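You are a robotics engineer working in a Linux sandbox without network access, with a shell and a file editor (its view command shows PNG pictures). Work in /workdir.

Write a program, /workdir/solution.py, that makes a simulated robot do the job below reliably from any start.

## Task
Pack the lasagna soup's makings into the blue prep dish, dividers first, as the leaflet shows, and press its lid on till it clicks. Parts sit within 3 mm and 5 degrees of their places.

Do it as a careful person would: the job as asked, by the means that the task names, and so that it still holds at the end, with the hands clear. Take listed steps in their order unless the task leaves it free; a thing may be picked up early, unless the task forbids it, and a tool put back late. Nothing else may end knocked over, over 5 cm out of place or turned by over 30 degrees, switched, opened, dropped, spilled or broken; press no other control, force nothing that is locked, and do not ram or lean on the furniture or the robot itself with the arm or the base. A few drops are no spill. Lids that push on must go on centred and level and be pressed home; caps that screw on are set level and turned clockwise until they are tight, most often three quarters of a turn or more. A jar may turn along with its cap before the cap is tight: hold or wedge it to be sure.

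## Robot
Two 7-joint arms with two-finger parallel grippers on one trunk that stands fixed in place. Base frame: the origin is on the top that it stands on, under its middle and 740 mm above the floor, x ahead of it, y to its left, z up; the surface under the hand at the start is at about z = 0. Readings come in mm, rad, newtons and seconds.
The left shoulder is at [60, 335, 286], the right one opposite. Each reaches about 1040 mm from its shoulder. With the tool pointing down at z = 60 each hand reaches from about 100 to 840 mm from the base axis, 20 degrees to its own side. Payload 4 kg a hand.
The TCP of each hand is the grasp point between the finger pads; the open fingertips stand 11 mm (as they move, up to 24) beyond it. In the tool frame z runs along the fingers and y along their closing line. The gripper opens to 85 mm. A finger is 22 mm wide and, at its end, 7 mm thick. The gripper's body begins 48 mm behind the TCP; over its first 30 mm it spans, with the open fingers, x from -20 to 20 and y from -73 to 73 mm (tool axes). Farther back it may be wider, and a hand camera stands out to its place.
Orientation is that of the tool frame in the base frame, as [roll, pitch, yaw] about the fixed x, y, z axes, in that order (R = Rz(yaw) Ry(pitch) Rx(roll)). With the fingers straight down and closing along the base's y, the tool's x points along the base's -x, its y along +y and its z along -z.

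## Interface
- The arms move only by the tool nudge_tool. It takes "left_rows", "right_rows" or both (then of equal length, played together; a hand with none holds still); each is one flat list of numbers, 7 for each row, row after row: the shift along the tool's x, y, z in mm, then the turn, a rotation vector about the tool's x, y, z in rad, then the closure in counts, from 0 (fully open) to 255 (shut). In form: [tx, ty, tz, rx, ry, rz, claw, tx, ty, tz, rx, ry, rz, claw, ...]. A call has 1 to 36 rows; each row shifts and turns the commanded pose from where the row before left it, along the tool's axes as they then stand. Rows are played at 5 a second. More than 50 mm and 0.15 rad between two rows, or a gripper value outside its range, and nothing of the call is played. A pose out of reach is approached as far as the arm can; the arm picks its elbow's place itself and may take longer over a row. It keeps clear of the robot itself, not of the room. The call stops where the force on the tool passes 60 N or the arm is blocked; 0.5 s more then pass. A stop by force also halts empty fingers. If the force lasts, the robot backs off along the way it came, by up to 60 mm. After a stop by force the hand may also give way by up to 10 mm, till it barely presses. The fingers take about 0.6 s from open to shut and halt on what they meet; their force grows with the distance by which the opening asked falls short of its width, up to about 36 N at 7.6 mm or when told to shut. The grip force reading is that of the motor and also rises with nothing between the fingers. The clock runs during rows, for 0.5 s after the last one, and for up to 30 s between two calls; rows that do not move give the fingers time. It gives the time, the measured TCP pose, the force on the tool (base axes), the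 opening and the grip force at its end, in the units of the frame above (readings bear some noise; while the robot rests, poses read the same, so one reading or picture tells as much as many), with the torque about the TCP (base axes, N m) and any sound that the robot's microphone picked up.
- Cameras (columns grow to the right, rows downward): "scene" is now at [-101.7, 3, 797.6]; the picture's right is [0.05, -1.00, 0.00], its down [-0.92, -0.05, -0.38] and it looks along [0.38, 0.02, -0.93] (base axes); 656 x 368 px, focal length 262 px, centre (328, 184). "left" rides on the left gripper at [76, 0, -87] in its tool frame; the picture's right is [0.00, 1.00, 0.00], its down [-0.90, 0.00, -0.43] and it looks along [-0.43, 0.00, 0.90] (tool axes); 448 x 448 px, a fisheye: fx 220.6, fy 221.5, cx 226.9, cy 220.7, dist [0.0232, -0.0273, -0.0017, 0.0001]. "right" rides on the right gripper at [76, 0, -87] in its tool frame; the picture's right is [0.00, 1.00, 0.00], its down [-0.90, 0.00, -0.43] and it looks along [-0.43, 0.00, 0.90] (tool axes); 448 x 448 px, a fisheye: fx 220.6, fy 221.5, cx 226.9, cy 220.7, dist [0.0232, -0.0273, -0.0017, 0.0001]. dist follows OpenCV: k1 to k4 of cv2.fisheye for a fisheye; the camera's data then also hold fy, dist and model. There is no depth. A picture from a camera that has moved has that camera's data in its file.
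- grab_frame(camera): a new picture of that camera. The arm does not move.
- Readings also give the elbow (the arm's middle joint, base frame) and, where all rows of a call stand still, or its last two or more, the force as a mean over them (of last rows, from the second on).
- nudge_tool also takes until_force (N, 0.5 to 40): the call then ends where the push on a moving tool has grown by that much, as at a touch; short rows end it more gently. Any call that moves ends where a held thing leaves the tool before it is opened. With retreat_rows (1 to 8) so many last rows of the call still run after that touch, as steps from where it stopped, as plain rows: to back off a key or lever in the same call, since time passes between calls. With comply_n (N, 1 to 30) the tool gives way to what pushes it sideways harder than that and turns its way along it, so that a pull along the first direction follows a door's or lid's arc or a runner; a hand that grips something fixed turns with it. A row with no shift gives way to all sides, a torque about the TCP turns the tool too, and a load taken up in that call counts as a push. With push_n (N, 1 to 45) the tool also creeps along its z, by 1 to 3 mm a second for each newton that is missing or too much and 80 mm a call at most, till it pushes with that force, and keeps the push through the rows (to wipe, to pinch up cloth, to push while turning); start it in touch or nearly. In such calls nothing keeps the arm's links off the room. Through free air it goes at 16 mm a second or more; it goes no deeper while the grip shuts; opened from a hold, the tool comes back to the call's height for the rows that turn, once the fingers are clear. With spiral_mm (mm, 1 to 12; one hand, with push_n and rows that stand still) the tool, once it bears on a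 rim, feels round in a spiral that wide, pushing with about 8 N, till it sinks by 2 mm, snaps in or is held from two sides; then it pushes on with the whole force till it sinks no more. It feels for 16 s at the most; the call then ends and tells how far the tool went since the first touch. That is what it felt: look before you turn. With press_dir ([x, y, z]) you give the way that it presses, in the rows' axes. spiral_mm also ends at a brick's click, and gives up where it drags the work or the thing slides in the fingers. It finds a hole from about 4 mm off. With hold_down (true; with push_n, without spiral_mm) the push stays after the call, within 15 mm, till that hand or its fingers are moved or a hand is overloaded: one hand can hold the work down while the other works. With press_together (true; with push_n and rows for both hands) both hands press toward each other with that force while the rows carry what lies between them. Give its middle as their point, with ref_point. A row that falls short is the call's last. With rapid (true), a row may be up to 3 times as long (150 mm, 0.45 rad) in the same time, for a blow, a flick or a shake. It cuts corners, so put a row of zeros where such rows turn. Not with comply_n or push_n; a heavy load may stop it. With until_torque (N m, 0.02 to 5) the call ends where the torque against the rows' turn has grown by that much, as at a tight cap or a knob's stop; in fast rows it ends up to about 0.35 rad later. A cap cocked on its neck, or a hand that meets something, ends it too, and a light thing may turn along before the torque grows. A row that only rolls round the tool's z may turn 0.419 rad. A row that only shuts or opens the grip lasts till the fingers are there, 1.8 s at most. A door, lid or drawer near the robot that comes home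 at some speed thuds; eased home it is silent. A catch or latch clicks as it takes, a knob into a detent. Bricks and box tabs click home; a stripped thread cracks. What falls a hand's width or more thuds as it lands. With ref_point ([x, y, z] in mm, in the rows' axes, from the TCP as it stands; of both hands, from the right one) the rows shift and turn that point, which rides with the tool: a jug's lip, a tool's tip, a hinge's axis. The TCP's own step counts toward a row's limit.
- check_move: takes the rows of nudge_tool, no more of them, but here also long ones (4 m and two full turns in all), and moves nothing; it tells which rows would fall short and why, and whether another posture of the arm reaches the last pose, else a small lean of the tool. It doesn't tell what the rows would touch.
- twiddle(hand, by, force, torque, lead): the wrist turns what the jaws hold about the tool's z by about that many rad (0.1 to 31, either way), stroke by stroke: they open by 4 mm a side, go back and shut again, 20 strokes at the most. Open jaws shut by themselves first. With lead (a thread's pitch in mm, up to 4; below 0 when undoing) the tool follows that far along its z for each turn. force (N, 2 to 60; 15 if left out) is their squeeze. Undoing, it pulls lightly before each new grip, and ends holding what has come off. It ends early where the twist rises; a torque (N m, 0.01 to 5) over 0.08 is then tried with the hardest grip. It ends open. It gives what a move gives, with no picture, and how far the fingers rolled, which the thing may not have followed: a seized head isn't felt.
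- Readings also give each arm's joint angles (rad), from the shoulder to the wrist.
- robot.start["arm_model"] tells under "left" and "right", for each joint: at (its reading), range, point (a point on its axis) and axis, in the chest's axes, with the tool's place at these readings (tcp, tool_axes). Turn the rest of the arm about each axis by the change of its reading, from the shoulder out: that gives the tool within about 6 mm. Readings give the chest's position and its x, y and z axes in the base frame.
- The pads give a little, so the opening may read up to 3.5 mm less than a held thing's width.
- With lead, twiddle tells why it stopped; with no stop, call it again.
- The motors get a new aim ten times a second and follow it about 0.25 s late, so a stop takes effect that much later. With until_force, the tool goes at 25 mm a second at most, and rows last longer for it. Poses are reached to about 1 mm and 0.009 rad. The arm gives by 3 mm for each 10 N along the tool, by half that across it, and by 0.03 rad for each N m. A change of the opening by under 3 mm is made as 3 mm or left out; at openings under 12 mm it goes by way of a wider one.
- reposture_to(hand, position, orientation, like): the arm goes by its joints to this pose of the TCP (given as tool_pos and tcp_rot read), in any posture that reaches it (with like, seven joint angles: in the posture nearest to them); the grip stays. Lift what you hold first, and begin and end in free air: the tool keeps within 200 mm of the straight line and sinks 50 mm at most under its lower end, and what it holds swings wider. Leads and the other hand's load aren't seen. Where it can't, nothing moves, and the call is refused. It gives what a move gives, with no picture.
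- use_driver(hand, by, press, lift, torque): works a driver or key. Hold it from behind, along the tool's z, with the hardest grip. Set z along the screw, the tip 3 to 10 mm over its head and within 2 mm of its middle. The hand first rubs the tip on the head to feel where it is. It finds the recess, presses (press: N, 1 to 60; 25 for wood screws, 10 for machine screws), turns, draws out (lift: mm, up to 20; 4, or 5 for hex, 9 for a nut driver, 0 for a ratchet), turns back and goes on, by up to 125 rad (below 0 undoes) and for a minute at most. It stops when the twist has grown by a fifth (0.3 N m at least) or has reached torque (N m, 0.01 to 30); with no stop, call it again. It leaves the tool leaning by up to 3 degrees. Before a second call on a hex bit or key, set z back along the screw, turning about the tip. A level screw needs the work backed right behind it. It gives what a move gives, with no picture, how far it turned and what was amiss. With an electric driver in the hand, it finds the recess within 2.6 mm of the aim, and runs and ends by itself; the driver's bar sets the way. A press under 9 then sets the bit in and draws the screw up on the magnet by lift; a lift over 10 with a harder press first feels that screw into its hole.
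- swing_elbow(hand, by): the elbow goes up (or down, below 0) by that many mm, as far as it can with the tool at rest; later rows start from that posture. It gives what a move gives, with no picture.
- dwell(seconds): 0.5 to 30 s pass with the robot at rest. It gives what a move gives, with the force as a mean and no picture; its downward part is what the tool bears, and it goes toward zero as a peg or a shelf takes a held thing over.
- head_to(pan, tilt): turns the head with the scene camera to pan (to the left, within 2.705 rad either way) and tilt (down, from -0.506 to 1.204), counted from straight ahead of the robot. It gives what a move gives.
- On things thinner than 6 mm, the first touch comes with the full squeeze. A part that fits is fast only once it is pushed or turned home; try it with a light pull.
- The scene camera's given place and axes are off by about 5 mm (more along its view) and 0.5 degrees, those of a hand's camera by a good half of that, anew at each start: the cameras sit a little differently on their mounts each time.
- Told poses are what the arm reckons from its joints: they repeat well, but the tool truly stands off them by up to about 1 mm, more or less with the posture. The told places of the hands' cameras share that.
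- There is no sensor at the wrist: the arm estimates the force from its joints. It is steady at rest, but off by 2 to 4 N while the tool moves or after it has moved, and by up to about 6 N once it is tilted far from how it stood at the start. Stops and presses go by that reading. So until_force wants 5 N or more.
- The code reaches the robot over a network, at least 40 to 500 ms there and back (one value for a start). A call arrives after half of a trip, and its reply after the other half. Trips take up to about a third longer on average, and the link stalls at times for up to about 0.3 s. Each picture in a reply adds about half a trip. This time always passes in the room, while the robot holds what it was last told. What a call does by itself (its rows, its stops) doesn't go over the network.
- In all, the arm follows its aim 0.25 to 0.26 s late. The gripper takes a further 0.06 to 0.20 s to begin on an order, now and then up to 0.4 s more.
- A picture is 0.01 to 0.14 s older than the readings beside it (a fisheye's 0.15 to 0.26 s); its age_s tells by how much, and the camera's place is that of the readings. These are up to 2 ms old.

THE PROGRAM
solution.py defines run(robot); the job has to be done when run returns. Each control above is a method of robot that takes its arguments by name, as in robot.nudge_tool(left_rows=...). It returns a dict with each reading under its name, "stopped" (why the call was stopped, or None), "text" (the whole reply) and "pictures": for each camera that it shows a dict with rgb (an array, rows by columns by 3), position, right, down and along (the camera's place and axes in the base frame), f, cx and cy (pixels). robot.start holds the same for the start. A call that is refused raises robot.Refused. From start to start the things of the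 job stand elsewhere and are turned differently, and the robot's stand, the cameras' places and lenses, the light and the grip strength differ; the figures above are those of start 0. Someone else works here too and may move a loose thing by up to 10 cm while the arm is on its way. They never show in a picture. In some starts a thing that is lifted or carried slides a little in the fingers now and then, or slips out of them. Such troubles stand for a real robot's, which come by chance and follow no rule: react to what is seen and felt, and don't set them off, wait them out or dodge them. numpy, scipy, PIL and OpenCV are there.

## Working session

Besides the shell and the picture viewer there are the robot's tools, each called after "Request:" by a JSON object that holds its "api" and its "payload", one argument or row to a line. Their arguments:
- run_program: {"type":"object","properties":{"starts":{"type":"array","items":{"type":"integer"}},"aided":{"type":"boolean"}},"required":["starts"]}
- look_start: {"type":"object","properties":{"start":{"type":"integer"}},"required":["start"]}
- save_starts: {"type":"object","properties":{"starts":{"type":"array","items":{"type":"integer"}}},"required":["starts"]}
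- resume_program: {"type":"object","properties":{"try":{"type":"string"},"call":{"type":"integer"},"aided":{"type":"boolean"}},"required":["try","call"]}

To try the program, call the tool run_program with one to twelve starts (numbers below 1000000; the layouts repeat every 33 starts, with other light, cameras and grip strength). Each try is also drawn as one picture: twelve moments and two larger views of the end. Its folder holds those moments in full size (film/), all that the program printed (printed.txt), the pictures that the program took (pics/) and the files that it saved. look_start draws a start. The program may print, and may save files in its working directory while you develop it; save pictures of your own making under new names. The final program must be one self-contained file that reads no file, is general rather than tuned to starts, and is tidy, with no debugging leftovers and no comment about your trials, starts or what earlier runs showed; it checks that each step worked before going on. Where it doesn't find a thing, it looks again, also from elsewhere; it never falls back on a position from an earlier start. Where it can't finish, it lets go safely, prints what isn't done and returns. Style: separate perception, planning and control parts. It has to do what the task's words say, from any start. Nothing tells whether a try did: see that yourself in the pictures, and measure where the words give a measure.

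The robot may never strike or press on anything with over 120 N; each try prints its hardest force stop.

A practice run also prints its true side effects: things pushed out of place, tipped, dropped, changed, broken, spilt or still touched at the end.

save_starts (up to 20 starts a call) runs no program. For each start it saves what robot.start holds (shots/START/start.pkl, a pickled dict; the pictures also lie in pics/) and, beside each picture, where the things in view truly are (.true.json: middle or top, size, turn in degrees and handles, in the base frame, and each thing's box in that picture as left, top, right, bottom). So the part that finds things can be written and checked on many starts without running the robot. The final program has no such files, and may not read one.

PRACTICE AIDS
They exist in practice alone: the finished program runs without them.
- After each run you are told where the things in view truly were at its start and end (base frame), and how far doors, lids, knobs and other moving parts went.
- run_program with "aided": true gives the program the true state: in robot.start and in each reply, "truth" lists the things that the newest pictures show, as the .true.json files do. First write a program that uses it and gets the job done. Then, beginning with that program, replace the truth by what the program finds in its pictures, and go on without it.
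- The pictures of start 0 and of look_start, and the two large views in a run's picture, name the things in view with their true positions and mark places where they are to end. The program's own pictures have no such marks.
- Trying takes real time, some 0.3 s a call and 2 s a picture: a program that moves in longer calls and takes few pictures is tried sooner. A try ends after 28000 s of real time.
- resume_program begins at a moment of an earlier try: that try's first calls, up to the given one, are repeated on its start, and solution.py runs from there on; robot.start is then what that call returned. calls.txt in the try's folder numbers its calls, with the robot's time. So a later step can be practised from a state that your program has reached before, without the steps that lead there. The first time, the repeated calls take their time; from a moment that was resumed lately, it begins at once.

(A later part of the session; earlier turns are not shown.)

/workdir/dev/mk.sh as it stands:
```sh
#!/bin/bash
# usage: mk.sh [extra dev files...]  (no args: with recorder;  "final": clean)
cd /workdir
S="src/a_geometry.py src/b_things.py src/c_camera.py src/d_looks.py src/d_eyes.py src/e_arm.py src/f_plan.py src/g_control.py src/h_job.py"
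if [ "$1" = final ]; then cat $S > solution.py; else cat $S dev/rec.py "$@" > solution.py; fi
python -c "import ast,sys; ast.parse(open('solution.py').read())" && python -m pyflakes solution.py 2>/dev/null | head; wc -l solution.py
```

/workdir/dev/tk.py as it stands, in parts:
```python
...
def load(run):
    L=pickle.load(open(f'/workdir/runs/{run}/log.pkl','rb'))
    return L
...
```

```bash
cd /workdir; cat src/f_plan.py src/g_control.py
```

```text
# ======================================================================================================
# Planning: grips, postures and routes
# ======================================================================================================

CARRY = 135.0  # the TCP's height between things
PARKED = np.array([0.2, -0.2, 0.0, 0.65, 0.0, 1.3])  # the hand stands high over its own side
TWISTS = np.array([0.0, -0.35, 0.35, -0.8, 0.8, -1.2, 1.2])
SLOPE_DRIFT = 18.0  # per rad of slope, how far the underside of a thing moves on as it comes to lie flat
HANDOVER_OPENING = 44.0
PAD_GIVE = np.array([2.7, 0.8])  # how far a dragged part stays behind the pads, along and across it
PITCHES = (0.0, -0.15, 0.15, -0.3, 0.3, -0.45, 0.45, -0.6, 0.6)


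@dataclass(frozen=True)
class Handling:
    """How a shape is taken: always across its y, from above."""
    width: float  # between the pads
    opening: float  # on the way down to it
    squeeze: float  # the opening asked while it is held
    tips: float  # the fingertips' height over its underside
    offsets: tuple = (0.0,)  # where along its x it may be taken
    lowest_tips: float = 0.0  # in the dish the fingertips must stay this high, for want of room beside it
    pitches: tuple = PITCHES  # how far the tool may lean along it
    slope: float = 0.0  # it is let go with one end lower by this angle


HANDLING = {
    "long": Handling(4, 30, 0, 26, (0, -25, 50, -50)),
    "short": Handling(4, 30, 0, 28, (30, -30, 42, -42)),
    "sausage": Handling(25, 39, 21, 17.3, lowest_tips=RIM + 1, pitches=(0.0,), slope=0.1),
    "noodles": Handling(50, 68, 44, 16, (0, -20, 20), lowest_tips=RIM - 4.5),
    "onion": Handling(54.5, 72, 50, 32),
    "spinach": Handling(54.5, 72, 50, 32),
    "lid": Handling(KNOB, 56, 0, LID_TOP + 3)}


@dataclass(frozen=True)
class Clasp:
    """A way to take a thing that lies anyhow: towards its middle, from the sides that rolls, spins and pitches give."""
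    width: float
    opening: float
    squeeze: float
    depths: tuple  # how far the fingertips go beyond its middle
    offsets: tuple = (0.0,)
    rolls: tuple = (0.0,)
    pitches: tuple = (0.0, -0.3, 0.3, -0.6, 0.6)
    spins: tuple = (0.0, np.pi)


def divider_clasps(offsets):
    return [Clasp(4, 30, 0, (-3,), offsets, (0, np.pi)),
            *(Clasp(48, opening, 43, (1.4,), (40, -40, 15, -15, 60, -60), (-np.pi / 2, np.pi / 2), (0,)) for opening in (64, 55))]


ALL_ROUND = tuple(np.arange(8) * np.pi / 4)
TUB_CLASPS = [Clasp(53.5, opening, 47.5, (6, -6), pitches=tuple(np.arange(-3, 3.1, 0.3)), spins=ALL_ROUND) for opening in (72, 60)]
CLASPS = {
    "long": divider_clasps((0, -25, 50, -50)),
    "short": divider_clasps((30, -30, 42, -42)),
    "sausage": [Clasp(28, opening, 23.5, (6, 2), (0, -18, 18, -34, 34), (0, -0.35, 0.35, -0.7, 0.7)) for opening in (46, 34)],
    "noodles": [clasp for more in (18, 6) for clasp in (
        Clasp(50, 50 + more, 44, (2, -6), (0, -22, 22, -42, 42)),
        Clasp(26, 26 + more, 20, (-6, -14), (0, -22, 22, -42, 42), (-np.pi / 2, np.pi / 2)))],
    "onion": TUB_CLASPS,
    "spinach": TUB_CLASPS,
    "lid": [Clasp(KNOB, 56, 0, (0,), pitches=(0, -0.25, 0.25), spins=ALL_ROUND)]}


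@dataclass
class Plan:
    """One way to take a part for the dish."""
    hand: str
    grip: np.ndarray  # the tool's pose in the part's frame
    source: np.ndarray  # the part's pose, turned as the grip needs it
    posture: np.ndarray  # the arm's, over it at carrying height
    opening: float


def lean_of(tool):
    """The angle between the tool's z and straight down."""
    return np.arccos(np.clip(-tool[..., 2, 2], -1, 1))


def overhead(tools):
    """Tool poses raised to carrying height."""
    return np.array([at_height(tool, max(tool[2, 3], CARRY)) for tool in tools])


def backed_off(tools, by):
    return np.asarray(tools) @ pose_of(-Z * by)


def places_for(part):
    """A part's pose in the dish, in each of the ways round that serve."""
    return [part.place @ flat_pose(0, 0, 0, turn) for turn in np.arange(0, 6, part.period or HALF_TURN)]


def grips_for(part):
    """Tool poses in the part's frame, and how awkward each is."""
    handling, grips, costs = HANDLING[part.shape], [], []
    flips = (0.0, np.pi) if part.period == FULL_TURN else (0.0,)
    for offset, pitch, flip in itertools.product(handling.offsets, handling.pitches, flips):
        tips = handling.tips + (11 * abs(np.sin(pitch)) if part.shape == "lid" else 0)
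        grips.append(tool_pose((offset, 0, tips), flip, pitch) @ pose_of(-Z * fingertip(handling.width)))
        costs.append(abs(offset) / 60 + 6 * abs(pitch) + (0.4 if pitch else 0))
    return np.array(grips), np.array(costs)


def loose_grips(part, clasp):
    """Tool poses in the frame of a part that lies anyhow, which come from above, and how awkward each is."""
    grips, costs, lowest = [], [], moved(part.pose, part.corners)[:, 2].min()
    tips = box_points((-11, 11), np.array([-1, 1]) * (clasp.width / 2 + 7), [fingertip(clasp.width)])
    for depth, offset, roll, pitch, spin in itertools.product(clasp.depths, clasp.offsets, clasp.rolls, clasp.pitches, clasp.spins):
        grip = part.middle @ pose_of(rotvec=X * roll) @ tool_pose((offset, 0, 0), spin, pitch) @ pose_of(Z * (depth - tips[0, 2]))
        if lean_of(part.pose @ grip) < 1.05 and moved(part.pose @ grip, tips)[:, 2].min() > lowest:
            grips.append(grip)
            costs.append(2 * lean_of(part.pose @ grip) + 2.5 * max(lean_of(grip) - 0.6, 0)
                         + clasp.depths.index(depth) + 0.3 * clasp.offsets.index(offset))
    return np.array(grips).reshape(-1, 4, 4), np.array(costs)


def release_pose(part, goal, grip):
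    """Where the tool lets a part go: with the part on its place, or as near over it as the fingers get."""
    handling = HANDLING[part.shape]
    tool = goal @ pose_of(-X * SLOPE_DRIFT * handling.slope, -Y * handling.slope) @ grip
    lean = abs(tool[2, 0])
    lowest_tips = DIVIDER_TOP - 4 if part.period == ROUND and lean > 0.1 else handling.lowest_tips
    tips = (tool @ [0, 0, fingertip(handling.width), 1])[2] - 11 * lean
    return shifted(tool, Z * max(lowest_tips - tips, 0))


def ready_pose(part, target, grip):
    """The tool straight over `target`, with the part just clear of the dish's rim."""
    underside = moved(target @ inverse(grip), part.solids[0].points)[:, 2].min()
    return shifted(target, Z * (RIM + 7 - underside))


def threading(part, target, grip):
    """Tool poses that lead a divider into its grooves: one corner dips in, feels for its wall, and the other follows."""
    goal, way = target @ inverse(grip), np.sign(grip[0, 3]) or 1.0
    hinge, tilt = pose_of((way * part.size[0] / 2, 0, 11)), way * 16 / part.size[0]
    steps = ((-2.5, RIM + 4, tilt), (-2.5, RIM - 11, tilt), (2.5, RIM - 11, tilt), (1.2, RIM - 15, 0), (0.8, FLOOR - 2, 0))
    return [goal @ pose_of((way * along, 0, height - FLOOR)) @ hinge @ pose_of(rotvec=Y * pitch) @ inverse(hinge) @ grip
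            for along, height, pitch in steps]


def dragging(part, target, by_wall):
    """Where, in the target's frame, pads that press on a part have to go in turn to drag it to the target.

    They end a little too far, for they give. A sausage is kept sliding to and fro along itself, lest it roll.
    With `by_wall`, the part is first squared up against the wall that stands that far along y.
    """
    here = (inverse(target) @ part.pose @ part.middle)[:2, 3]
    path = [here]
    for y in (by_wall, 0.0) if by_wall else [0.0]:
        count = int(np.ceil(abs(y - here[1]) / 2.5))
        if part.shape != "sausage":
            path += [np.array([0, y])] * bool(y)
        elif abs(y - here[1]) > 1.2:
            path += [np.array([6 * (-1) ** k, here[1] + (y - here[1]) * min((k + 0.5) / count, 1)]) for k in range(count + 1)]
        here = path[-1]
    return [*path, np.clip(-3 * here, -PAD_GIVE, PAD_GIVE)]


def wall_beside(part, place):
    """How far along its y a part has to go from its place to bear on the nearest wall or divider."""
    sides = np.sign(place[1, 3]) * np.array([2 + part.size[1] / 2 - 1.5, 75 - part.size[1] / 2 + 1.5]) - place[1, 3]
    return min(sides, key=abs) * place[1, 1]


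def load_balls(part, grip):
    """Balls in the tool frame along the edges of a held part."""
    length, width, height = part.size
    xs, ys = (np.linspace(-side / 2, side / 2, int(side // 40) + 2) for side in (length, width))
    points = moved(inverse(grip), box_points(xs, ys, (4, height - 4)))
    return np.column_stack([points, np.full(len(points), 4.0)])


class Planner:
    """Finds postures and routes that keep clear of the robot, the table and all that is known to stand on it."""

    def __init__(self, arms, kit, posture_of):
        self.arms, self.kit, self.posture_of = arms, kit, posture_of

    def parked(self, hand):
        return np.append(PARKED, np.clip(self.posture_of(hand)[6], -2.6, 2.6))

    def clearance(self, hand, postures, balls, idle=None, ignore=()):
        """For each posture, the room left around the arm and `balls`; `idle` is the other arm's posture."""
        arm = self.arms[hand]
        tools, joints, _ = arm.forward(postures)
        spots = [(a + s * (b - a), r) for a, b, r in links(joints) for s in (0.25, 0.5, 0.75, 1.0)]
        centres = np.concatenate([np.stack([c for c, _ in spots], 1),
                                  balls[:, :3] @ tools[:, :3, :3].transpose(0, 2, 1) + tools[:, None, :3, 3]], 1)
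        radii = np.concatenate([[r for _, r in spots], balls[:, 3]])
        room = centres[..., 2] + 4

        idle_tool, idle_joints, _ = self.arms[other(hand)].forward(self.posture_of(other(hand)) if idle is None else idle)
        rods = [Rod(*link) for link in links(idle_joints[0])] + [Rod(idle_joints[0, 6], idle_tool[0, :3, 3], 100)]
        for rod in (*rods, self.arms[other(hand)].pedestal, *TRUNK):
            room = np.minimum(room, rod.gaps(centres) - 6)
        room[:, 4:] = np.minimum(room[:, 4:], arm.pedestal.gaps(centres[:, 4:]) - 6)

        for thing in self.kit.known(ignore):
            near = np.linalg.norm(centres - thing.pose[:3, 3], axis=-1) < np.linalg.norm(thing.size) + 130
            for body in thing.bodies():
                room[near] = np.minimum(room[near], body.gaps(centres[near]) - (12 if thing is self.kit.leaflet else 0))
        if self.kit.leaflet.pose is not None:  # a wall may stand right behind it
            room[:, 3:] = np.minimum(room[:, 3:], 115 - moved(inverse(self.kit.leaflet.pose), centres[:, 3:])[..., 1])
        return (room - radii).min(1)

    def postures_for(self, hand, highs, lows, balls, ignore=()):
        """Postures at the high poses (poses by twists) from which the tool can go straight to the low ones, and their costs."""
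        arm, count = self.arms[hand], len(lows)
        highs, lows = np.repeat(highs, len(TWISTS), 0), np.repeat(lows, len(TWISTS), 0)
        high, usable = arm.solve(highs, np.tile(TWISTS, count))
        costs = np.full(len(lows), np.inf)
        if usable.any():
            low, arrived = arm.refine(high[usable], lows[usable])
            room, play = np.inf, np.inf
            for postures in (high[usable], (high[usable] + low) / 2, (high[usable] + 4 * low) / 5, low):
                room = np.minimum(room, self.clearance(hand, postures, balls, self.parked(other(hand)), ignore))
                play = np.minimum(play, np.minimum(arm.play(postures), postures[:, 3] - 0.2))
            cost = 0.6 * np.abs(low[:, 2]) + 8 * np.maximum(0.22 - play, 0) + 0.1 * np.maximum(20 - room, 0)
            costs[usable] = np.where(arrived & (room > -1) & (play > 0.05), cost, np.inf)
        return high.reshape(count, -1, 7), costs.reshape(count, -1)

    def effort(self, hand, postures):
        """The cost of bringing an arm to postures, and the other one out of its way."""
        return 0.15 * (np.abs(postures - self.posture_of(hand)).max(-1)
                       + np.abs(self.parked(other(hand)) - self.posture_of(other(hand))).max())

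    def stands(self, highs, lows, costs, hands, balls, ignore):
        """(hand, index of the pose, posture) to bring a hand to one of the high poses, the best first."""
        options = []
        for hand in hands if len(lows) else ():
            postures, cost = self.postures_for(hand, highs, lows, balls, ignore)
            cost = cost + self.effort(hand, postures) + np.reshape(costs, (-1, 1))
            options += [(cost[i, k] + 0.5 * rank, hand, i, postures[i, k]) for i in range(len(lows))
                        for rank, k in enumerate(np.argsort(cost[i])[:3]) if np.isfinite(cost[i, k])]
        return [option for _, *option in sorted(options, key=lambda option: option[0])]

    def plans(self, part):
        """Ways to take a part that lies well, with which it can be brought to its place; the best first."""
        handling, (grips, awkward) = HANDLING[part.shape], grips_for(part)
        opening = handling.opening if self.kit.in_dish(part) is None else handling.width + 8
        sources = [part.pose @ flat_pose(0, 0, 0, a) for a in np.arange(0, 6, part.period or np.pi / 6)]
        picks = np.array([source @ grip for grip in grips for source in sources])
        puts = np.array([release_pose(part, self.kit.dish.pose @ place, grip) for grip in grips for place in places_for(part)])
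        options = []
        for hand in HANDS:
            first, first_cost = self.postures_for(hand, overhead(picks), picks, hand_balls(opening), [part])
            last, last_cost = self.postures_for(hand, overhead(puts), puts, hand_balls(handling.width + 4), [part, *self.kit.filled_dish()])
            first, last = (q.reshape(len(grips), -1, 7) for q in (first, last))
            costs = awkward[:, None, None] + last_cost.reshape(len(grips), 1, -1) \
                + (first_cost.reshape(len(grips), -1) + self.effort(hand, first))[:, :, None] \
                + 0.15 * np.abs(first[:, :, None] - last[:, None]).max(-1)
            for g, s in itertools.product(range(len(grips)), range(len(sources))):
                table = costs[g, s * len(TWISTS):(s + 1) * len(TWISTS)].min(1)
                options.append((table.min(), Plan(hand, grips[g], sources[s], first[g, s * len(TWISTS) + table.argmin()], opening)))
        return [plan for cost, plan in sorted(options, key=lambda option: option[0]) if np.isfinite(cost)]

    def free_spots(self, part, near):
        """Places on the table, among the things of the job, that have room for a part; the best first."""
        firsts = [thing for thing in self.kit.things if thing.first_pose is not None]
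        among = ConvexHull([thing.first_pose[:2, 3] for thing in firsts]).equations
        spots = box_points(np.arange(200, 620, 30), np.arange(-420, 421, 30), [5])
        bodies = [block(*thing.size).at(thing.pose) for thing in self.kit.known([part])] \
            + [block(190, 180, 12).at(thing.first_pose) for thing in firsts if thing.shape == "sausage"]
        room = np.min([body.gaps(spots) for body in bodies], 0)
        costs = 3 * np.maximum(max(part.size) / 2 + 45 - room, 0) + 0.3 * np.linalg.norm(spots[:, :2] - near, axis=1) \
            + 0.3 * np.abs(np.linalg.norm(spots, axis=1) - 430) + np.maximum(spots[:, :2] @ among[:, :2].T + among[:, 2], 0).max(1)
        return spots[np.argsort(costs), :2]

    def resting_poses(self, part, grip, gap, near):
        """Poses in which to set a held part down on a free spot, as upright as the tool can lean."""
        attitude = pose_of(rotvec=unit(np.cross(Z, grip[:3, 2])) * max(lean_of(grip) - 0.85, 0)) @ inverse(part.middle)
        balls = hand_balls(gap)
        lowest = min(moved(attitude, part.corners)[:, 2].min(), (moved(attitude @ grip, balls[:, :3])[:, 2] - balls[:, 3]).min())
        return np.array([flat_pose(*spot, -lowest, yaw) @ attitude for spot in self.free_spots(part, near)[:12:3] for yaw in ALL_ROUND])

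    def roomier(self, part):
        """A flat pose near the part's own, with more room beside it for the fingers."""
        bodies = [body for thing in self.kit.known([part]) for body in thing.bodies()]
        here = flat_pose(*(part.pose @ part.middle)[:2, 3], 0, yaw_of(self.kit.dish.pose if part.period == ROUND else part.pose))
        shifts = box_points(np.arange(-24, 25, 3), np.arange(-24, 25, 3), [0]) @ here[:3, :3].T

        def room(points, share=1.0):
            return np.min([body.gaps(points + share * shifts[:, None]).min(1) for body in bodies], 0)
        corners, reach = moved(part.pose, part.corners), part.size[2 if part.is_divider else 1] / 2
        sides = box_points([0], (-reach, reach), [0]) if part.period else circle(reach, 0, 4)
        free = np.minimum(room(corners), room(corners, 0.5)) > min(room(corners, 0.0).min(), 0) - 1
        gain = np.minimum(room(moved(here, sides) + Z * corners[:, 2].mean()), 24) - 0.05 * np.linalg.norm(shifts, axis=1)
        return shifted(here, shifts[np.argmax(np.where(free, gain, -np.inf))])

    def meetings(self, part, giver, held):
        """(the part's pose, the other hand's grip, both postures) to hand a divider over in the air, the best first."""
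        taker, inwards = other(giver), -np.sign(self.arms[giver].shoulder[1])
        giving, taking = hand_balls(OPEN), hand_balls(HANDOVER_OPENING)
        spot = [*self.free_spots(part, (400, 0))[0], 210]
        poses = np.array([pose_of(spot, turn) @ inverse(part.middle) for turn in Rotation.random(600, random_state=0).as_rotvec()])
        options = []
        for grip in grips_for(part)[0]:
            between = np.linalg.norm(moved(held, giving[:, :3])[:, None] - moved(grip, taking[:, :3]), axis=2)
            room = (between - giving[:, 3:] - taking[:, 3]).min()
            gives, takes = (poses @ held)[:, :3, 2], (poses @ grip)[:, :3, 2]
            some = poses[(gives[:, 2] < 0.1) & (takes[:, 2] < 0.1) & (gives[:, 1] * inwards > 0.3) & (takes[:, 1] * inwards < -0.3)]
            if room > 0 and lean_of(grip) < 0.01 and len(some):
                first, first_cost = self.postures_for(giver, backed_off(some @ held, 60), some @ held, giving, [part])
                last, last_cost = self.postures_for(taker, backed_off(some @ grip, 110), some @ grip, taking, [part])
                options += [(a.min() + b.min() - 0.1 * min(room, 25), pose, grip, p[a.argmin()], q[b.argmin()])
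                            for pose, p, a, q, b in zip(some, first, first_cost, last, last_cost)]
        return [option for cost, *option in sorted(options, key=lambda option: option[0]) if np.isfinite(cost)]

    def routes(self, hand, goal, balls, ignore=()):
        """Yield lists of postures that lead the arm to `goal` with room to spare, the shortest first."""
        arm, start = self.arms[hand], self.posture_of(hand)
        needed = min(15.0, self.clearance(hand, np.array([start, goal]), balls, ignore=ignore).min() - 2)
        lifts = [np.array([0, -up, 0, fold, 0, up - fold, 0]) for up, fold in
                 ((0.12, 0), (0.25, 0), (0.3, 0.25), (0.45, 0), (0.5, 0.4), (0.7, 0.3), (0.35, -0.35), (0.6, -0.6))]
        ways = [[], [np.append(start[:6], goal[6])], [np.append(goal[:6], start[6])]]
        for lift in lifts:
            ways += [[(start + goal) / 2 + lift], [start + lift], [goal + lift], [start + lift, goal + lift]]
        ways = [np.array([start, *way, goal]) for way in ways]
        for way in sorted(ways, key=lambda way: np.abs(np.diff(way, axis=0)).max(1).sum() + 0.3 * len(way)):
            path = np.vstack([np.linspace(a, b, int(np.abs(b - a).max() / 0.04) + 2) for a, b in zip(way, way[1:])])
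            if arm.play(way[1:]).min() > 0.03 and self.clearance(hand, path, balls, ignore=ignore).min() >= needed:
                yield [stop for a, b in zip(way, way[1:]) for stop in self.legs(arm, a, b)]

    def legs(self, arm, start, end):
        """Split a joint move into legs on which the tool strays little from the straight line."""
        tcp = arm.forward(np.linspace(start, end, 12))[0][:, :3, 3]
        if segment_gaps(tcp, tcp, tcp[0], tcp[-1]).max() < 130 and tcp[:, 2].min() > min(tcp[0, 2], tcp[-1, 2]) - 30:
            return [end]
        return self.legs(arm, start, (start + end) / 2) + self.legs(arm, (start + end) / 2, end)

# ======================================================================================================
# Control
# ======================================================================================================

TOUCH, FIRM = 10.0, 16.0  # newtons


class Setback(Exception):
    """A step did not work out, but another try may."""


class Unfinished(Exception):
    """The job cannot go on."""


class Body:
    """Drives the robot and keeps its latest readings."""

    def __init__(self, robot):
        self.robot, self.readings, self.heard = robot, robot.start, []
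        chest = pose_of(robot.start["chest position"], rotvec_of(np.array(robot.start["chest axes"]).T))
        self.arms = {hand: Arm(robot.start["arm_model"][hand], chest) for hand in HANDS}
        self.aim = {hand: self.tool(hand) for hand in HANDS}
        self.opening = {hand: min(self.gap(hand), OPEN) for hand in HANDS}

    def tool(self, hand):
        turn = Rotation.from_euler("xyz", self.readings[f"{hand}_tcp_rot"]).as_rotvec()
        return pose_of(self.readings[f"{hand}_tool_pos"], turn)

    def posture(self, hand):
        return np.array(self.readings[f"{hand}_joint angles"])

    def gap(self, hand):
        return self.readings[f"{hand}_finger_gap"]

    def picture(self, camera):
        return self.robot.grab_frame(camera=camera)["pictures"][camera]

    def note(self, readings):
        """Keep a call's readings; tells whether the call ran to its end."""
        self.readings = readings
        if readings.get("heard"):
            self.heard.append(str(readings["heard"]))
        return not readings["stopped"] and not any("out of reach" in key for key in readings)

    def turn_head(self, pan, tilt):
        self.note(self.robot.head_to(pan=pan, tilt=tilt))

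    def rows(self, hand, target, step):
        """Rows along the straight line from the commanded pose to the target, and one to come to rest."""
        start, claw = self.aim[hand], 255 - 3 * self.opening[hand]
        shift, turn = (target - start)[:3, 3], rotvec_of(inverse(start) @ target)
        count = int(np.clip(np.ceil(max(np.linalg.norm(shift) / step, np.linalg.norm(turn) / 0.1)), 1, 35))
        rows = [[*(start[:3, :3] @ rotation(turn * k / count)).T @ shift / count, *turn / count, claw]
                for k in range(count)] + [[0, 0, 0, 0, 0, 0, claw]]
        return {f"{hand}_rows": [float(value) for row in rows for value in row]}

    def can_reach(self, hand, target):
        return not any("fall short" in key for key in self.robot.check_move(**self.rows(hand, target, 10)))

    def line(self, hand, target, step=20.0, **options):
        """Move the tool straight to a pose; tells whether it got there."""
        done = self.note(self.robot.nudge_tool(**self.rows(hand, target, step), **options))
        distance, angle = apart(self.tool(hand), target)
        pressed = np.linalg.norm(self.readings[f"{hand}_contact_force"]) > 6
        self.aim[hand] = target if done and (pressed or distance < 1.6 and angle < 0.015) else self.tool(hand)
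        return done

    def feel(self, hand, target, force=TOUCH):
        """Move towards a pose till something is touched. The force is only estimated, so a touch has to repeat."""
        last = None
        for _ in range(5):
            if self.line(hand, target, 5.0, until_force=force):
                return True
            if last is not None and apart(self.tool(hand), last)[0] < 2:
                break
            last = self.tool(hand)
        return False

    def rise(self, hand, height):
        if self.aim[hand][2, 3] < height - 1:
            self.line(hand, at_height(self.aim[hand], height), 14.0)

    def grip(self, hand, opening):
        if opening != self.opening[hand]:
            self.opening[hand] = opening
            self.note(self.robot.nudge_tool(**{f"{hand}_rows": [0, 0, 0, 0, 0, 0, float(255 - 3 * opening)] * 2}))

    def swing(self, hand, posture):
        """Go to a posture by the joints; False where the robot refuses."""
        pose = self.arms[hand].forward(posture)[0][0]
        try:
            done = self.note(self.robot.reposture_to(
                hand=hand, position=pose[:3, 3].tolist(), like=posture.tolist(),
                orientation=Rotation.from_matrix(pose[:3, :3]).as_euler("xyz").tolist()))
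        except self.robot.Refused:
            return False
        self.aim[hand] = pose if done else self.tool(hand)
        if not done:
            raise Setback(f"the {hand} arm was stopped on its way")
        return True

    def settle(self):
        self.note(self.robot.dwell(seconds=0.5))
```

```bash
cd /workdir; cat src/d_eyes.py; cat dev/rec.py; dev/mk.sh
```

```text
# ======================================================================================================
# Perception: finding and measuring the things
# ======================================================================================================

MOUNT = pose_of((76.3, 0, -87.3), -Y * 0.445) @ flat_pose(0, 0, 0, np.pi / 2)  # a hand's camera in the tool frame


def pad_outline(gap):
    """The edges of the finger pads that a hand's camera sees, in the tool frame."""
    side, tip = gap / 2, fingertip(gap)
    lines = np.array([((11, 1.2, -34), (11, 1.2, -3)), ((11, 7.5, -12), (11, 7.5, -34)), ((9, 0, 0), (-8, 0, 0)),
                      ((-11, 0, -4), (-11, 0, -33)), ((11, 6.5, -37.5), (11, 2.5, -37.5))]) + [0, side, tip]
    pieces = [resample(line, 1.0, False) for line in (*lines, *lines[:, ::-1] * [1, -1, 1])]
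    return [Stroke(*map(np.vstack, zip(*pieces)), darkness, 0.12)]


def measure_mount(picture, gap):
    """Where a hand's camera really sits on its tool, going by the fingers in its picture."""
    view = View(picture, shifted(tool_pose((300, 0, 300)) @ MOUNT, 0))
    pads = inverse(MOUNT)

    def outline(_):
        return [replace(stroke, points=moved(pads, stroke.points), directions=stroke.directions @ pads[:3, :3].T)
                for stroke in pad_outline(gap)]
    fit = fit_outline([view], outline, view.pose, (2, 2, 3, 0.003, 0.003, 0.003), (14, 10, 6, 3, 2, 2))
    return MOUNT @ inverse(fit.pose) @ view.pose if fit.support > 0.4 else MOUNT


LIKELY = {"leaflet": 0.5, "dish": 0.4, "holder": 0.62, "long": 0.45, "short": 0.5, "sausage": 0.5,
          "noodles": 0.5, "onion": 0.58, "spinach": 0.5, "lid": 0.4}  # the least score of a pattern that is there
SUPPORTED = 0.6  # the least share of an outline that lies on edges where the thing is there
GLIMPSED = 0.45  # the same in the dish's shade, behind the lid or in a hand
LID_EDGES = [block(229, 4, SKIRT, y=y) for y in (-82.5, 82.5)] + [block(4, 169, SKIRT, x=x) for x in (-112.5, 112.5)]


def around(pose, reach):
    return pose[:2, 3] + np.array([[-reach], [reach]])


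def dip(profile, places, at):
    """How far a profile lies under its surroundings near a place."""
    lows = ndimage.uniform_filter1d(profile, 3)[np.abs(places - at) <= 3.5]
    sides = [np.median(profile[np.abs(places - at - way * 9) <= 4]) for way in (-1, 1)]
    return min(sides) - lows.min()


class Eyes:
    """Takes pictures and keeps the poses of the things up to date."""

    def __init__(self, body, kit, pictures):
        self.body, self.kit = body, kit
        self.mounts = {hand: measure_mount(pictures[hand], body.gap(hand)) for hand in HANDS}
        self.first_views = [self.view(camera, pictures[camera]) for camera in ("scene", *HANDS)]

    def look(self, camera):
        return self.view(camera, self.body.picture(camera))

    def view(self, camera, picture):
        parts = list(TRUNK[:1] if camera == "scene" else TRUNK)
        for hand, arm in self.body.arms.items():
            tool, joints = self.body.tool(hand), arm.forward(self.body.posture(hand))[1][0]
            parts += [arm.pedestal, *(Rod(*link) for link in links(joints)[:2 if hand == camera else 3])]
            if hand == camera:
                parts += [solid.at(tool) for solid in gripper_solids(min(self.body.gap(hand), OPEN))]
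            else:
                parts += [Rod(joints[6], moved(tool, -70 * Z), 50), Solid(box_points((-25, 105), (-70, 70), (-170, -20))).at(tool)]
        if camera == "scene":
            return View(picture, None, parts)
        return View(picture, self.body.tool(camera) @ self.mounts[camera], parts, self.body.tool(camera))

    def blockers(self, thing, load=None):
        """The bodies that may hide a thing."""
        kit, bodies = self.kit, []
        for near in kit.known([thing, kit.holder, kit.lid]):
            if not (load and load.part is near) and not (near.packed and thing is kit.dish) and (near.packed or near.shape != thing.shape):
                bodies += near.bodies()
        if load and load.part is not thing:
            held = self.body.tool(load.hand) @ inverse(load.grip)
            bodies += [solid.at(held) for solid in (LID_EDGES if load.part is kit.lid else load.part.solids)]
        return bodies

    def candidates(self, thing, view, area, load=None, height=None):
        """(score, pose) for the places in an area at which a thing seems to stand, the likeliest first."""
        step = 8 if thing is self.kit.leaflet else 4 if np.ptp(area, axis=0).max() > 400 else 2.5
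        period = FULL_TURN if thing.shape == "short" else HALF_TURN if thing is self.kit.dish else thing.period
        count = max(int(period * max(thing.size) / step / 3.2), 1)
        turns = [flat_pose(0, 0, thing.rest if height is None else height, period * k / count) for k in range(count)]
        return scan([view], PATTERNS[thing.shape], turns, area, step, [view.covered(self.blockers(thing, load), 0.0)])

    def fit(self, thing, view, guess, blockers=(), loose=4.0, float_by=1.5, outlines=OUTLINES):
        """The thing's outline, fitted level and at about the height of the guess."""
        turn = 3 * loose / max(thing.size) if thing.period else 0
        reach = np.clip(1.2 * view.pixels(loose), 3, 10)
        starts = [guess @ pose_of(X * along) for along in ((0, -5, 5) if thing.is_divider and loose > 3 else [0])]
        fits = [fit_outline([view], outlines[thing.shape], start, (loose, loose, 0.3 if thing.is_divider else float_by, 0, 0, turn),
                            (reach, reach * 0.7, 3, 2), blockers) for start in starts]
        fit = max(fits, key=lambda fit: fit.support)
        return replace(fit, pose=at_height(fit.pose, guess[2, 3])) if abs(fit.pose[2, 3] - guess[2, 3]) < 2.5 else fit

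    def search(self, things, views):
        """Look for things all over the table; tells whether all were found."""
        kit, found = self.kit, []
        for thing in things:
            taken = [twin.pose for twin in kit.twins(thing) if twin in found]
            options = [(score * (1 if view is views[0] else 0.9), pose) for view in views
                       for score, pose in self.candidates(thing, view, TABLE)
                       if score > LIKELY[thing.shape] and all(apart(pose, place)[0] > 30 for place in taken)]
            if options:
                kit.note(thing, max(options, key=lambda option: option[0])[1])
                found.append(thing)
        return len(found) == len(things)

    def follow(self, thing, view, load=None):
        """Measure a thing anew, near where it was seen; tells whether it is there."""
        blockers, last = self.blockers(thing, load), thing.pose
        if thing is self.kit.dish:
            fits = [self.fit(thing, view, last, blockers)]
            if fits[0].support < 0.93:
                fits += [self.fit(thing, view, pose, blockers, 8)
                         for score, pose in self.candidates(thing, view, around(last, 130), load)[:2] if score > 0.2]
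            fits = sorted([fit for fit in fits if fit.seen > 0.15], key=lambda fit: -fit.support)
        else:
            poses = [pose for score, pose in self.candidates(thing, view, around(last, 130), load) if score > LIKELY[thing.shape]]
            fits = sorted([self.fit(thing, view, pose, blockers) for pose in poses], key=lambda fit: apart(fit.pose, last)[0])
        poses = [fit.pose for fit in fits if fit.support > (GLIMPSED if load and load.part is self.kit.lid else SUPPORTED)]
        if not poses:
            return False
        self.kit.note(thing, poses[0])
        for twin in self.kit.twins(thing):
            others = [pose for pose in (*poses, twin.pose, last) if pose is not None and apart(pose, thing.pose)[0] > 24]
            twin.pose = others[0] if others else None
        return True

    def orient(self, thing, view):
        """Settle which way round a thing stands, where that matters; tells whether the picture shows it."""
        if thing.period != FULL_TURN or thing.sided and thing is self.kit.dish:
            return True
        evidence = self.ribs(view, thing.pose) / 0.3 if thing is self.kit.dish else self.notch(view, thing.pose) / 0.12
        if abs(evidence) > 1:
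            thing.pose, thing.sided = thing.pose @ flat_pose(0, 0, 0, np.pi * (evidence < 0)), True
        return abs(evidence) > 1

    def measure(self, thing, view, guess):
        """The pose of a thing that is expected at `guess`, or None."""
        fit = self.fit(thing, view, guess, self.blockers(thing), 3.0)
        return fit.pose if fit.support > SUPPORTED else None

    def measure_in_dish(self, part, view):
        """The pose of a part that lies flat at or near its place, or None."""
        goal, blockers = self.kit.goal(part), self.blockers(part)
        starts = [] if part.is_divider else [
            pose for score, pose in self.candidates(part, view, around(goal, 45), height=goal[2, 3])[:2] if score > 0.25]
        fits = [self.fit(part, view, start, blockers, 3.0, 0.02, IN_DISH_OUTLINES) for start in (goal, *starts)]
        fit = max(fits, key=lambda fit: fit.support + 0.05 * (fit is fits[0]))
        return fit.pose if fit.support > GLIMPSED and fit.seen > 0.15 else None

    def loose_candidates(self, part, views, area, step, attitudes, lifts):
        """(score, pose) for a part in each of the attitudes, with its lowest point at one of the lifts; the likeliest first."""
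        alike = [near for near in self.kit.known([part]) if near.shape == part.shape]
        hidden = [view.covered([body for near in alike for body in near.bodies()], 0.0) for view in views]
        count, options = int(FULL_TURN * max(part.size) / step / 3.2), []
        for attitude in attitudes:
            attitude = attitude @ inverse(part.middle)
            attitude = shifted(attitude, -Z * moved(attitude, part.corners)[:, 2].min())
            turns = [flat_pose(0, 0, lift, FULL_TURN * k / count) for lift in lifts for k in range(count)]
            options += [(score, pose @ attitude) for score, pose in scan(views, loose_pattern(part, attitude), turns, area, step, hidden)]
        return sorted(options, key=lambda option: -option[0])

    def suspects(self, thing, view):
        """Places on the table at which a thing may be, the likeliest first."""
        options = [(score / LIKELY[thing.shape], pose) for score, pose in self.candidates(thing, view, TABLE)]
        if thing is not self.kit.dish:
            options += [(score / 0.35, pose @ thing.middle) for score, pose in
                        self.loose_candidates(thing, [view], TABLE, 6, ATTITUDES[thing.shape][:3], [6.0])]
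        return [at_height(pose, 0) for score, pose in sorted(options, key=lambda option: -option[0]) if score > 0.8]

    def locate(self, part, views, spot):
        """The pose of a part that lies near a spot, any way up and on anything, going by views from several sides; or None."""
        options = self.loose_candidates(part, views, around(spot, 50), 4, ATTITUDES[part.shape], (3.0, 18.0, 36.0, 54.0))
        fits = [(score, self.fit_freely(part, views, pose)) for score, pose in options[:8] if score > 0.15]
        alike = [near for near in self.kit.known([part]) if near.shape == part.shape]
        fits = [(fit.support + 0.3 * score, fit.pose) for score, fit in fits if fit.support > GLIMPSED + 0.05 and fit.seen > 0.3
                and all(apart(fit.pose @ part.middle, near.pose @ near.middle)[0] > 15 for near in alike)]
        if not fits:
            return None
        pose = max(fits, key=lambda fit: fit[0])[1]
        return self.notch_side(part, views, pose) if part.is_divider else part.righted(pose)

    def fit_freely(self, part, views, guess):
        turn = np.array([0.0 if part.shape == "sausage" else 0.3, 0.2, 0.15 if part.period else 0.0])
        return fit_outline(views, LOOSE_OUTLINES[part.shape], guess, (6, 6, 6, *turn), (10, 8, 6, 4, 3, 2, 2),
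                           self.blockers(part), part.middle[:3, 3])

    def notch_side(self, divider, views, pose):
        """Of the four ways round for a divider's outline, the one that has its notch where the pictures show it."""
        along, heights, cue = (CROSSING, (32, 37, 42), whiteness) if divider.shape == "long" else (0.0, (6, 11, 16), warmth)
        points = box_points((along - 9, along, along + 9), [0], heights)

        def evidence(way):
            shown = np.array([cue(sample(view.rgb, view.project(moved(way, points)))).reshape(3, -1).mean(1) for view in views])
            return (np.minimum(shown[:, 0], shown[:, 2]) - shown[:, 1]).mean() + 6 * way[2, 2]
        return max((divider.spun(pose, np.pi * axis) for axis in (0 * X, X, Y, Z)), key=evidence)

    def measure_grip(self, part, view, grip):
        """The tool's pose in the frame of the part that it holds, or None. The part may have slid between the pads."""
        guess, pivot, knob = view.tool @ inverse(grip), grip[:3, 3], part is self.kit.lid
        alike = [Backdrop(body) for near in self.kit.known([part]) if near.shape == part.shape for body in near.bodies()]

        def fit(start, spread, reaches):
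            return fit_outline([view], OUTLINES[part.shape], start, spread, reaches, alike, pivot)
        best = fit(guess, (2, 0.7, 0.1, 0, 0, 0.03 if knob else 0.005), (6, 4, 2, 2))
        if best.support < 0.93 and not part.is_divider:
            starts = [guess @ pose_of(pivot - Z * drop, (0, pitch, yaw)) @ pose_of(-pivot) for drop in (0, 4)
                      for pitch in (0, -0.08, 0.08, -0.2, 0.2) for yaw in ((0, -0.06, 0.06) if knob else [0])]
            slid = max((fit(start, (2, 0.7, 3, 0.02 * knob, 0.08, 0.05 if knob else 0.005), (8, 5, 3, 2, 2)) for start in starts),
                       key=lambda fit: fit.support)
            best = slid if slid.support > best.support + 0.1 else best
        return inverse(best.pose) @ view.tool if best.support > GLIMPSED else None

    def ribs(self, view, pose):
        """How much more the side walls' ribs show at +x than at -x of the dish."""
        places, evidence = np.arange(-50, 50.1, 0.5), np.zeros(2)
        for side in (-1, 1):
            points = moved(pose, box_points(places, [side * 71.5], np.linspace(18, 44, 7))).reshape(len(places), -1, 3)
            seen = view.sees(points.reshape(-1, 3), self.blockers(self.kit.dish)).reshape(len(places), -1)
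            light = brightness(sample(view.rgb, view.project(points)))
            detail = np.abs(np.median(ndimage.gaussian_filter1d(light, 2.5, axis=0, order=2), axis=1))
            spots = [np.abs(places - way * CROSSING) < 8 for way in (1, -1)]
            if all(seen[spot].mean() > 0.8 for spot in spots):
                evidence += [detail[spot].mean() for spot in spots]
        return np.log((evidence[0] + 1e-4) / (evidence[1] + 1e-4))

    def notch(self, view, pose):
        """How much more a notch shows at +x than at -x of a divider's top."""
        places = np.arange(-50, 50.1, 0.5)
        points = moved(pose, box_points(places, (-0.7, 0, 0.7), [48]))
        profile = brightness(sample(view.rgb, view.project(points))).reshape(-1, 3).mean(1)
        return dip(profile, places, CROSSING) - dip(profile, places, -CROSSING)

# ---------------- development recorder
import pickle,time,traceback
np.set_printoptions(precision=2,suppress=True,linewidth=170)
NAMES={'divider holder':'divider holder','prep dish':'prep dish','leaflet':'leaflet','long divider':'long divider','short divider':'short divider','first sausage':'browned sausage','second sausage':'browned sausage','noodle bundle':'lasagna noodle bundle','onion tub':'onion tub','spinach tub':'spinach tub','lid':'dish lid'}
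class Rec:
    def __init__(s,robot): s._r=robot; s.start=robot.start; s.Refused=robot.Refused; s.calls=[]; s.events=[]; s.truth=robot.start.get('truth',[]); s.pics=[]; s.all={}; s.job=None
    def __getattr__(s,n):
        f=getattr(s._r,n)
        def g(**kw):
            try: r=f(**kw)
            except s.Refused as e: print('   refused',n,str(e)[:100]); s.calls.append((n,kw,{'refused':str(e)})); raise
            if 'truth' in r: s.truth=r['truth']
            s.calls.append((n,kw,{k:v for k,v in r.items() if k not in('pictures','text')}))
            if r.get('heard') and r['heard']!='snap': print('   heard',r['heard'],'call',len(s.calls))
            for k in r:
                if 'out of reach' in k or 'fall short' in k: print('  ',k,str(r[k])[:160])
            if n=='grab_frame':
                p=dict(r['pictures'][kw['camera']]); p['png']=cv2.imencode('.png',p.pop('rgb'))[1]
                J=s.job
                s.pics.append(dict(camera=kw['camera'],pic=p,truth=r.get('truth'),call=len(s.calls),readings={k:v for k,v in J.body.readings.items() if k not in('pictures','text','truth','arm_model')},
                    kit={t.name:(None if t.pose is None else t.pose.copy(),t.packed) for t in J.kit.things},load=None if J.load is None else (J.load.part.name,J.load.hand,J.load.grip.copy())))
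            return r
        return g
    def dump(s):
        pickle.dump(dict(start=s.start,calls=s.calls,pics=s.pics,events=s.events),open('rec.pkl','wb'))
def true_poses(truth,thing):
    return [(flat_pose(t['centre'][0],t['centre'][1],t['centre'][2]-thing.size[2]/2,np.radians(t['yaw'])),t) for t in truth or [] if t['name']==NAMES[thing.name]]
_run=run
_init=Job.__init__
def run(robot):
    global REC
    REC=Rec(robot)
    def init(self,r): REC.job=self; _init(self,r)
    Job.__init__=init
    t0=time.process_time()
    try: _run(REC)
    except Exception: traceback.print_exc(); print(traceback.format_exc()[-900:])
    finally:
        verdict(); print('cpu',round(time.process_time()-t0),'pics',len(REC.pics)); REC.dump()
def _log(name):
    f=getattr(Eyes,name)
    def g(self,thing,view,*a,**k):
        r=f(self,thing,view,*a,**k)
        REC.events.append(dict(kind=name,name=getattr(thing,'name',None),pic=len(REC.pics)-1,args=[x for x in a if isinstance(x,np.ndarray)],result=r,pose=None if getattr(thing,'pose',None) is None else thing.pose.copy()))
        if r is None or r is False: print('   eyes',name,getattr(thing,'name',''),'->',r,'pic',len(REC.pics)-1)
        return r
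    setattr(Eyes,name,g)
for _n in('search','follow','orient','measure','measure_in_dish','measure_grip','locate'): _log(_n)
def verdict():
    T=REC.truth; kit=Kit(); D=true_poses(T,kit.dish)
    if not D: return
    out=[]
    for t in (*kit.parts,kit.lid):
        tr=true_poses(T,t)
        if not tr: out.append(t.shape+' ?'); continue
        q,x=min(((inverse(D[0][0]@t.place)@q,x) for q,x in tr),key=lambda a:np.linalg.norm(a[0][:3,3]))
        out.append(f"{t.shape[:4]}({q[0,3]:.1f},{q[1,3]:.1f},{x['foot_top_z'][0]-t.place[2,3]:.0f}|{np.degrees(wrap(yaw_of(q),t.period)) if t.period else 0:.0f},{x['tilt']})")
    print('TRUE',*out)
def _say(name,fmt):
    f=getattr(Job,name)
    def g(self,*a,**k):
        print('  >',name,fmt(self,*a,**k),'call',len(REC.calls)); return f(self,*a,**k)
    setattr(Job,name,g)
def where(J,t):
    c=(t.pose@t.middle)[:3,3]; tr=true_poses(REC.truth,t); s=f"{t.name} at {c.round()} tilt {np.degrees(tilt_of(t.pose)):.0f}"
    if tr: x=min((x for _,x in tr),key=lambda x:np.linalg.norm(x['centre']-c)); s+=f" (true {(x['centre']-c).round()} tilt {x['tilt']})"
    d=J.kit.in_dish(t); return s+('' if d is None else f' in dish {d.round()}')
_say('rescue',where); _say('drag',lambda J,t,target,w=0:f"{t.name} by {(inverse(target)@t.pose@t.middle)[:2,3].round(1)} yaw {np.degrees(wrap(yaw_of(inverse(target)@t.pose),np.pi)):.0f} wall {w:.0f}")
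_say('square',lambda J:J.load.part.name); _say('hand_over',lambda J:f'{lean_of(J.load.grip):.1f}')
_rest=Job.find
def _find(self,t):
    _rest(self,t); print('  > found',where(self,t),'pic',len(REC.pics)-1)
Job.find=_find
2165 solution.py
```

Request:
{"api": "run_program", "payload": {
  "starts": [16],
  "aided": true
}}

```text
start 16: the program ran to its end; ended at 1179 s after 663 calls; force stops 0; side effects: none; picture: runs/036_start16/film.png
truly, at the start (base frame, mm): prep dish middle [300.0, 157.0, 29.0], turned 166.0 degrees; long divider middle [171.0, -115.0, 30.0], turned -91.0 degrees; short divider middle [123.0, -115.0, 30.0], turned -91.0 degrees; browned sausage middle [408.0, 423.0, 19.0], turned -67.0 degrees; browned sausage middle [455.0, 440.0, 19.0], turned -72.0 degrees; lasagna noodle bundle middle [-1.0, 169.0, 13.0], turned 84.0 degrees; onion tub middle [120.0, 175.0, 21.0], turned 153.0 degrees; spinach tub middle [283.0, 316.0, 21.0], turned -52.0 degrees; dish lid middle [299.0, -184.0, 17.0], turned 89.0 degrees; leaflet middle [603.0, 92.0, 133.0], turned -89.0 degrees; oblong plate middle [431.0, 432.0, 6.0], turned -70.0 degrees; divider holder middle [147.0, -115.0, 10.0], turned -91.0 degrees
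truly, at the end (base frame, mm): prep dish middle [296.0, 157.0, 29.0], turned 166.0 degrees; long divider middle [296.0, 157.0, 30.0], turned 166.0 degrees; short divider middle [267.0, 165.0, 30.0], turned -104.0 degrees; browned sausage middle [318.0, 96.0, 20.0], turned 166.0 degrees; browned sausage middle [329.0, 127.0, 20.0], turned 166.0 degrees; lasagna noodle bundle middle [344.0, 184.0, 19.0], turned -14.0 degrees; onion tub middle [221.0, 138.0, 27.0], turned 124.0 degrees; spinach tub middle [240.0, 211.0, 27.0], turned -81.0 degrees; dish lid middle [320.0, -179.0, 17.0], turned 90.0 degrees; divider holder middle [147.0, -115.0, 10.0], turned -90.0 degrees; leaflet middle [603.0, 92.0, 133.0], turned -89.0 degrees
  > drag second sausage by [3.1 0.1] yaw -0 wall -0 call 112
lid: it does not click
   heard pop call 228
  > found lid at [ 299. -185.   16.] tilt 0 (true [0. 1. 0.] tilt 0) pic 46
lid: it does not click
   heard pop call 273
  > found lid at [ 299. -184.   16.] tilt 0 (true [0. 0. 0.] tilt 0) pic 55
lid: it does not click
  > found lid at [ 298. -183.   16.] tilt 0 (true [0. 0. 0.] tilt 0) pic 64
lid: it does not click
  > found lid at [ 298. -183.   16.] tilt 0 (true [-0.  1.  0.] tilt 0) pic 73
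  > rescue lid at [ 298. -183.   16.] tilt 0 (true [-0.  1.  0.] tilt 0) call 384
lid: it does not click
   heard pop call 419
  > found lid at [ 320. -180.   16.] tilt 0 (true [-0.  1.  1.] tilt 0) pic 82
lid: it does not click
  > found lid at [ 320. -179.   16.] tilt 0 (true [-0.  0.  0.] tilt 0) pic 91
lid: it does not click
   heard pop call 509
  > found lid at [ 320. -179.   16.] tilt 0 (true [0. 0. 1.] tilt 0) pic 100
lid: it does not click
  > found lid at [ 320. -179.   16.] tilt 0 (true [0. 0. 0.] tilt 0) pic 109
  > rescue lid at [ 320. -179.   16.] tilt 0 (true [0. 0. 0.] tilt 0) call 575
lid: it does not click
  > found lid at [ 320. -180.   16.] tilt 0 (true [-0.  1.  0.] tilt 0) pic 118
lid: it does not click
Not finished: too many setbacks with the lid. Not in place: lid.
TRUE long(0.0,0.0,0|0,0) shor(-0.7,-0.1,0|0,0) saus(1.9,-0.1,0|0,0) saus(-1.3,-0.9,0|0,0) nood(-2.0,0.2,0|0,0) onio(1.1,-0.9,0|0,0) spin(-1.0,-0.2,0|0,0) lid(-104.6,320.2,-50|-76,0)
cpu 90 pics 124
```

```bash
cd /workdir; python - <<'E'
import pickle
d=pickle.load(open('runs/036_start16/rec.pkl','rb')) if __import__('os').path.exists('runs/036_start16/rec.pkl') else None
if d is None:
    import glob; print(glob.glob('runs/036_start16/*'))
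else:
    for i,(n,kw,r) in enumerate(d['calls'],1):
        if 215<=i<=232: print(i,n,{k:v for k,v in kw.items() if 'rows' not in k and k not in('like','position','orientation')},r.get('stopped'),repr(r.get('heard')),r.get('left_tool_pos'),r.get('left_contact_force'),r.get('right_tool_pos'),r.get('right_contact_force'))
E
grep -n "heard" src_old2/*.py
```

```text
215 reposture_to {'hand': 'left'} None None [299.2, 157.5, 134.7] [1.7, -0.9, -3.4] [409.9, -256.9, 925.5] [1.2, 0.0, -0.9]
216 dwell {'seconds': 0.5} None None [299.2, 157.2, 134.5] [1.7, -1.1, -3.1] [410.0, -256.9, 925.5] [1.2, 0.5, -0.9]
217 grab_frame {'camera': 'left'} None None None None None None
218 nudge_tool {} None None [299.1, 156.2, 135.4] [1.8, -0.8, -3.2] [410.0, -256.9, 925.5] [1.1, 0.2, -0.9]
219 nudge_tool {'until_force': 10.0} None None [299.0, 156.5, 102.5] [1.0, 0.7, -2.7] [409.9, -256.9, 925.5] [1.2, 0.4, -1.1]
220 dwell {'seconds': 0.5} None None [299.2, 156.3, 102.7] [1.0, 0.6, -2.4] [409.9, -256.9, 925.5] [1.1, 0.3, -1.0]
221 grab_frame {'camera': 'left'} None None None None None None
222 nudge_tool {} None None [299.2, 156.3, 102.7] [0.9, 0.7, -2.6] [409.9, -256.9, 925.6] [1.1, 0.4, -0.9]
223 nudge_tool {'until_force': 10.0} None None [299.1, 156.9, 88.5] [-0.3, 0.2, 0.7] [409.9, -257.0, 925.6] [1.3, 0.2, -1.1]
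224 nudge_tool {'until_force': 40.0} stopped in row 10 (left hand): the force on the tool changed by as much as was asked; the commanded pose now lies on the row's line, as far along as the tool got None [299.1, 157.0, 87.8] [0.5, -0.9, -0.5] [410.0, -256.9, 925.5] [1.3, 0.1, -0.8]
225 nudge_tool {'until_force': 40.0} stopped in row 10 (left hand): the force on the tool changed by as much as was asked; the commanded pose now lies on the row's line, as far along as the tool got None [298.8, 157.2, 87.3] [1.1, 0.0, 1.9] [409.9, -256.9, 925.5] [0.7, 0.1, -0.7]
226 nudge_tool {'until_force': 40.0} stopped in row 11 (left hand): the force on the tool changed by as much as was asked; the commanded pose now lies on the row's line, as far along as the tool got None [298.4, 157.5, 84.2] [1.8, -0.1, -0.9] [410.0, -256.9, 925.5] [0.2, -0.4, -0.8]
227 dwell {'seconds': 0.5} None 'snap' [298.4, 157.5, 84.3] [0.4, 0.7, -1.8] [409.9, -256.9, 925.6] [0.2, -0.2, -0.8]
228 nudge_tool {} None 'pop' [299.2, 157.0, 135.2] [1.2, -0.1, -3.2] [410.0, -256.9, 925.5] [0.2, -0.5, -1.0]
229 reposture_to {'hand': 'left'} None None [298.8, -184.0, 135.2] [0.8, 1.1, -1.9] [409.9, -257.0, 925.5] [0.5, -0.3, -1.0]
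230 nudge_tool {} None None [298.9, -183.7, 135.4] [0.9, 1.4, -1.8] [409.9, -256.9, 925.6] [0.4, -0.5, -0.8]
231 nudge_tool {'until_force': 10.0} None None [298.6, -183.7, 36.7] [0.2, 0.9, -2.4] [409.9, -256.9, 925.5] [0.3, -0.3, -1.0]
232 nudge_tool {} None None [298.6, -183.8, 37.0] [0.2, 1.0, -1.3] [409.9, -256.9, 925.5] [0.3, -0.2, -1.0]
src_old2/g_control.py:21:        self.robot, self.readings, self.heard = robot, robot.start, []
src_old2/g_control.py:43:        if readings.get("heard"):
src_old2/g_control.py:44:            self.heard.append(str(readings["heard"]))
src_old2/h_job.py:323:        body.heard.clear()
src_old2/h_job.py:326:            if body.heard:
```

```bash
cd /workdir; sed -n '/def close/,/def let_go/p' src_old2/h_job.py; python - <<'E'
import pickle,glob,collections
c=collections.Counter()
for f in sorted(glob.glob('runs/03[01]_*/rec.pkl')):
    d=pickle.load(open(f,'rb'))
    for i,(n,kw,r) in enumerate(d['calls'],1):
        if r.get('heard'): c[(repr(r['heard']),kw.get('until_force'))]+=1
print(c)
E
```

```text
    def close(self, lid):
        """Set the lid on and press it till it clicks."""
        body, plan = self.body, self.carry(lid)
        self.lower(plan, 0.0)
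        body.heard.clear()
        for force in (40.0, 40.0):
            body.line(plan.hand, shifted(body.aim[plan.hand], -Z * 40), 2.0, until_force=force)
            if body.heard:
                break
        self.release()
        lid.pose, lid.packed = self.kit.goal(lid), True
        body.grip(plan.hand, OPEN)
        self.check_place(lid, self.eyes.look(plan.hand))

    def let_go(self):
Counter({("'snap'", None): 9, ("'snap'", 40.0): 3, ("'thud'", None): 2})
```

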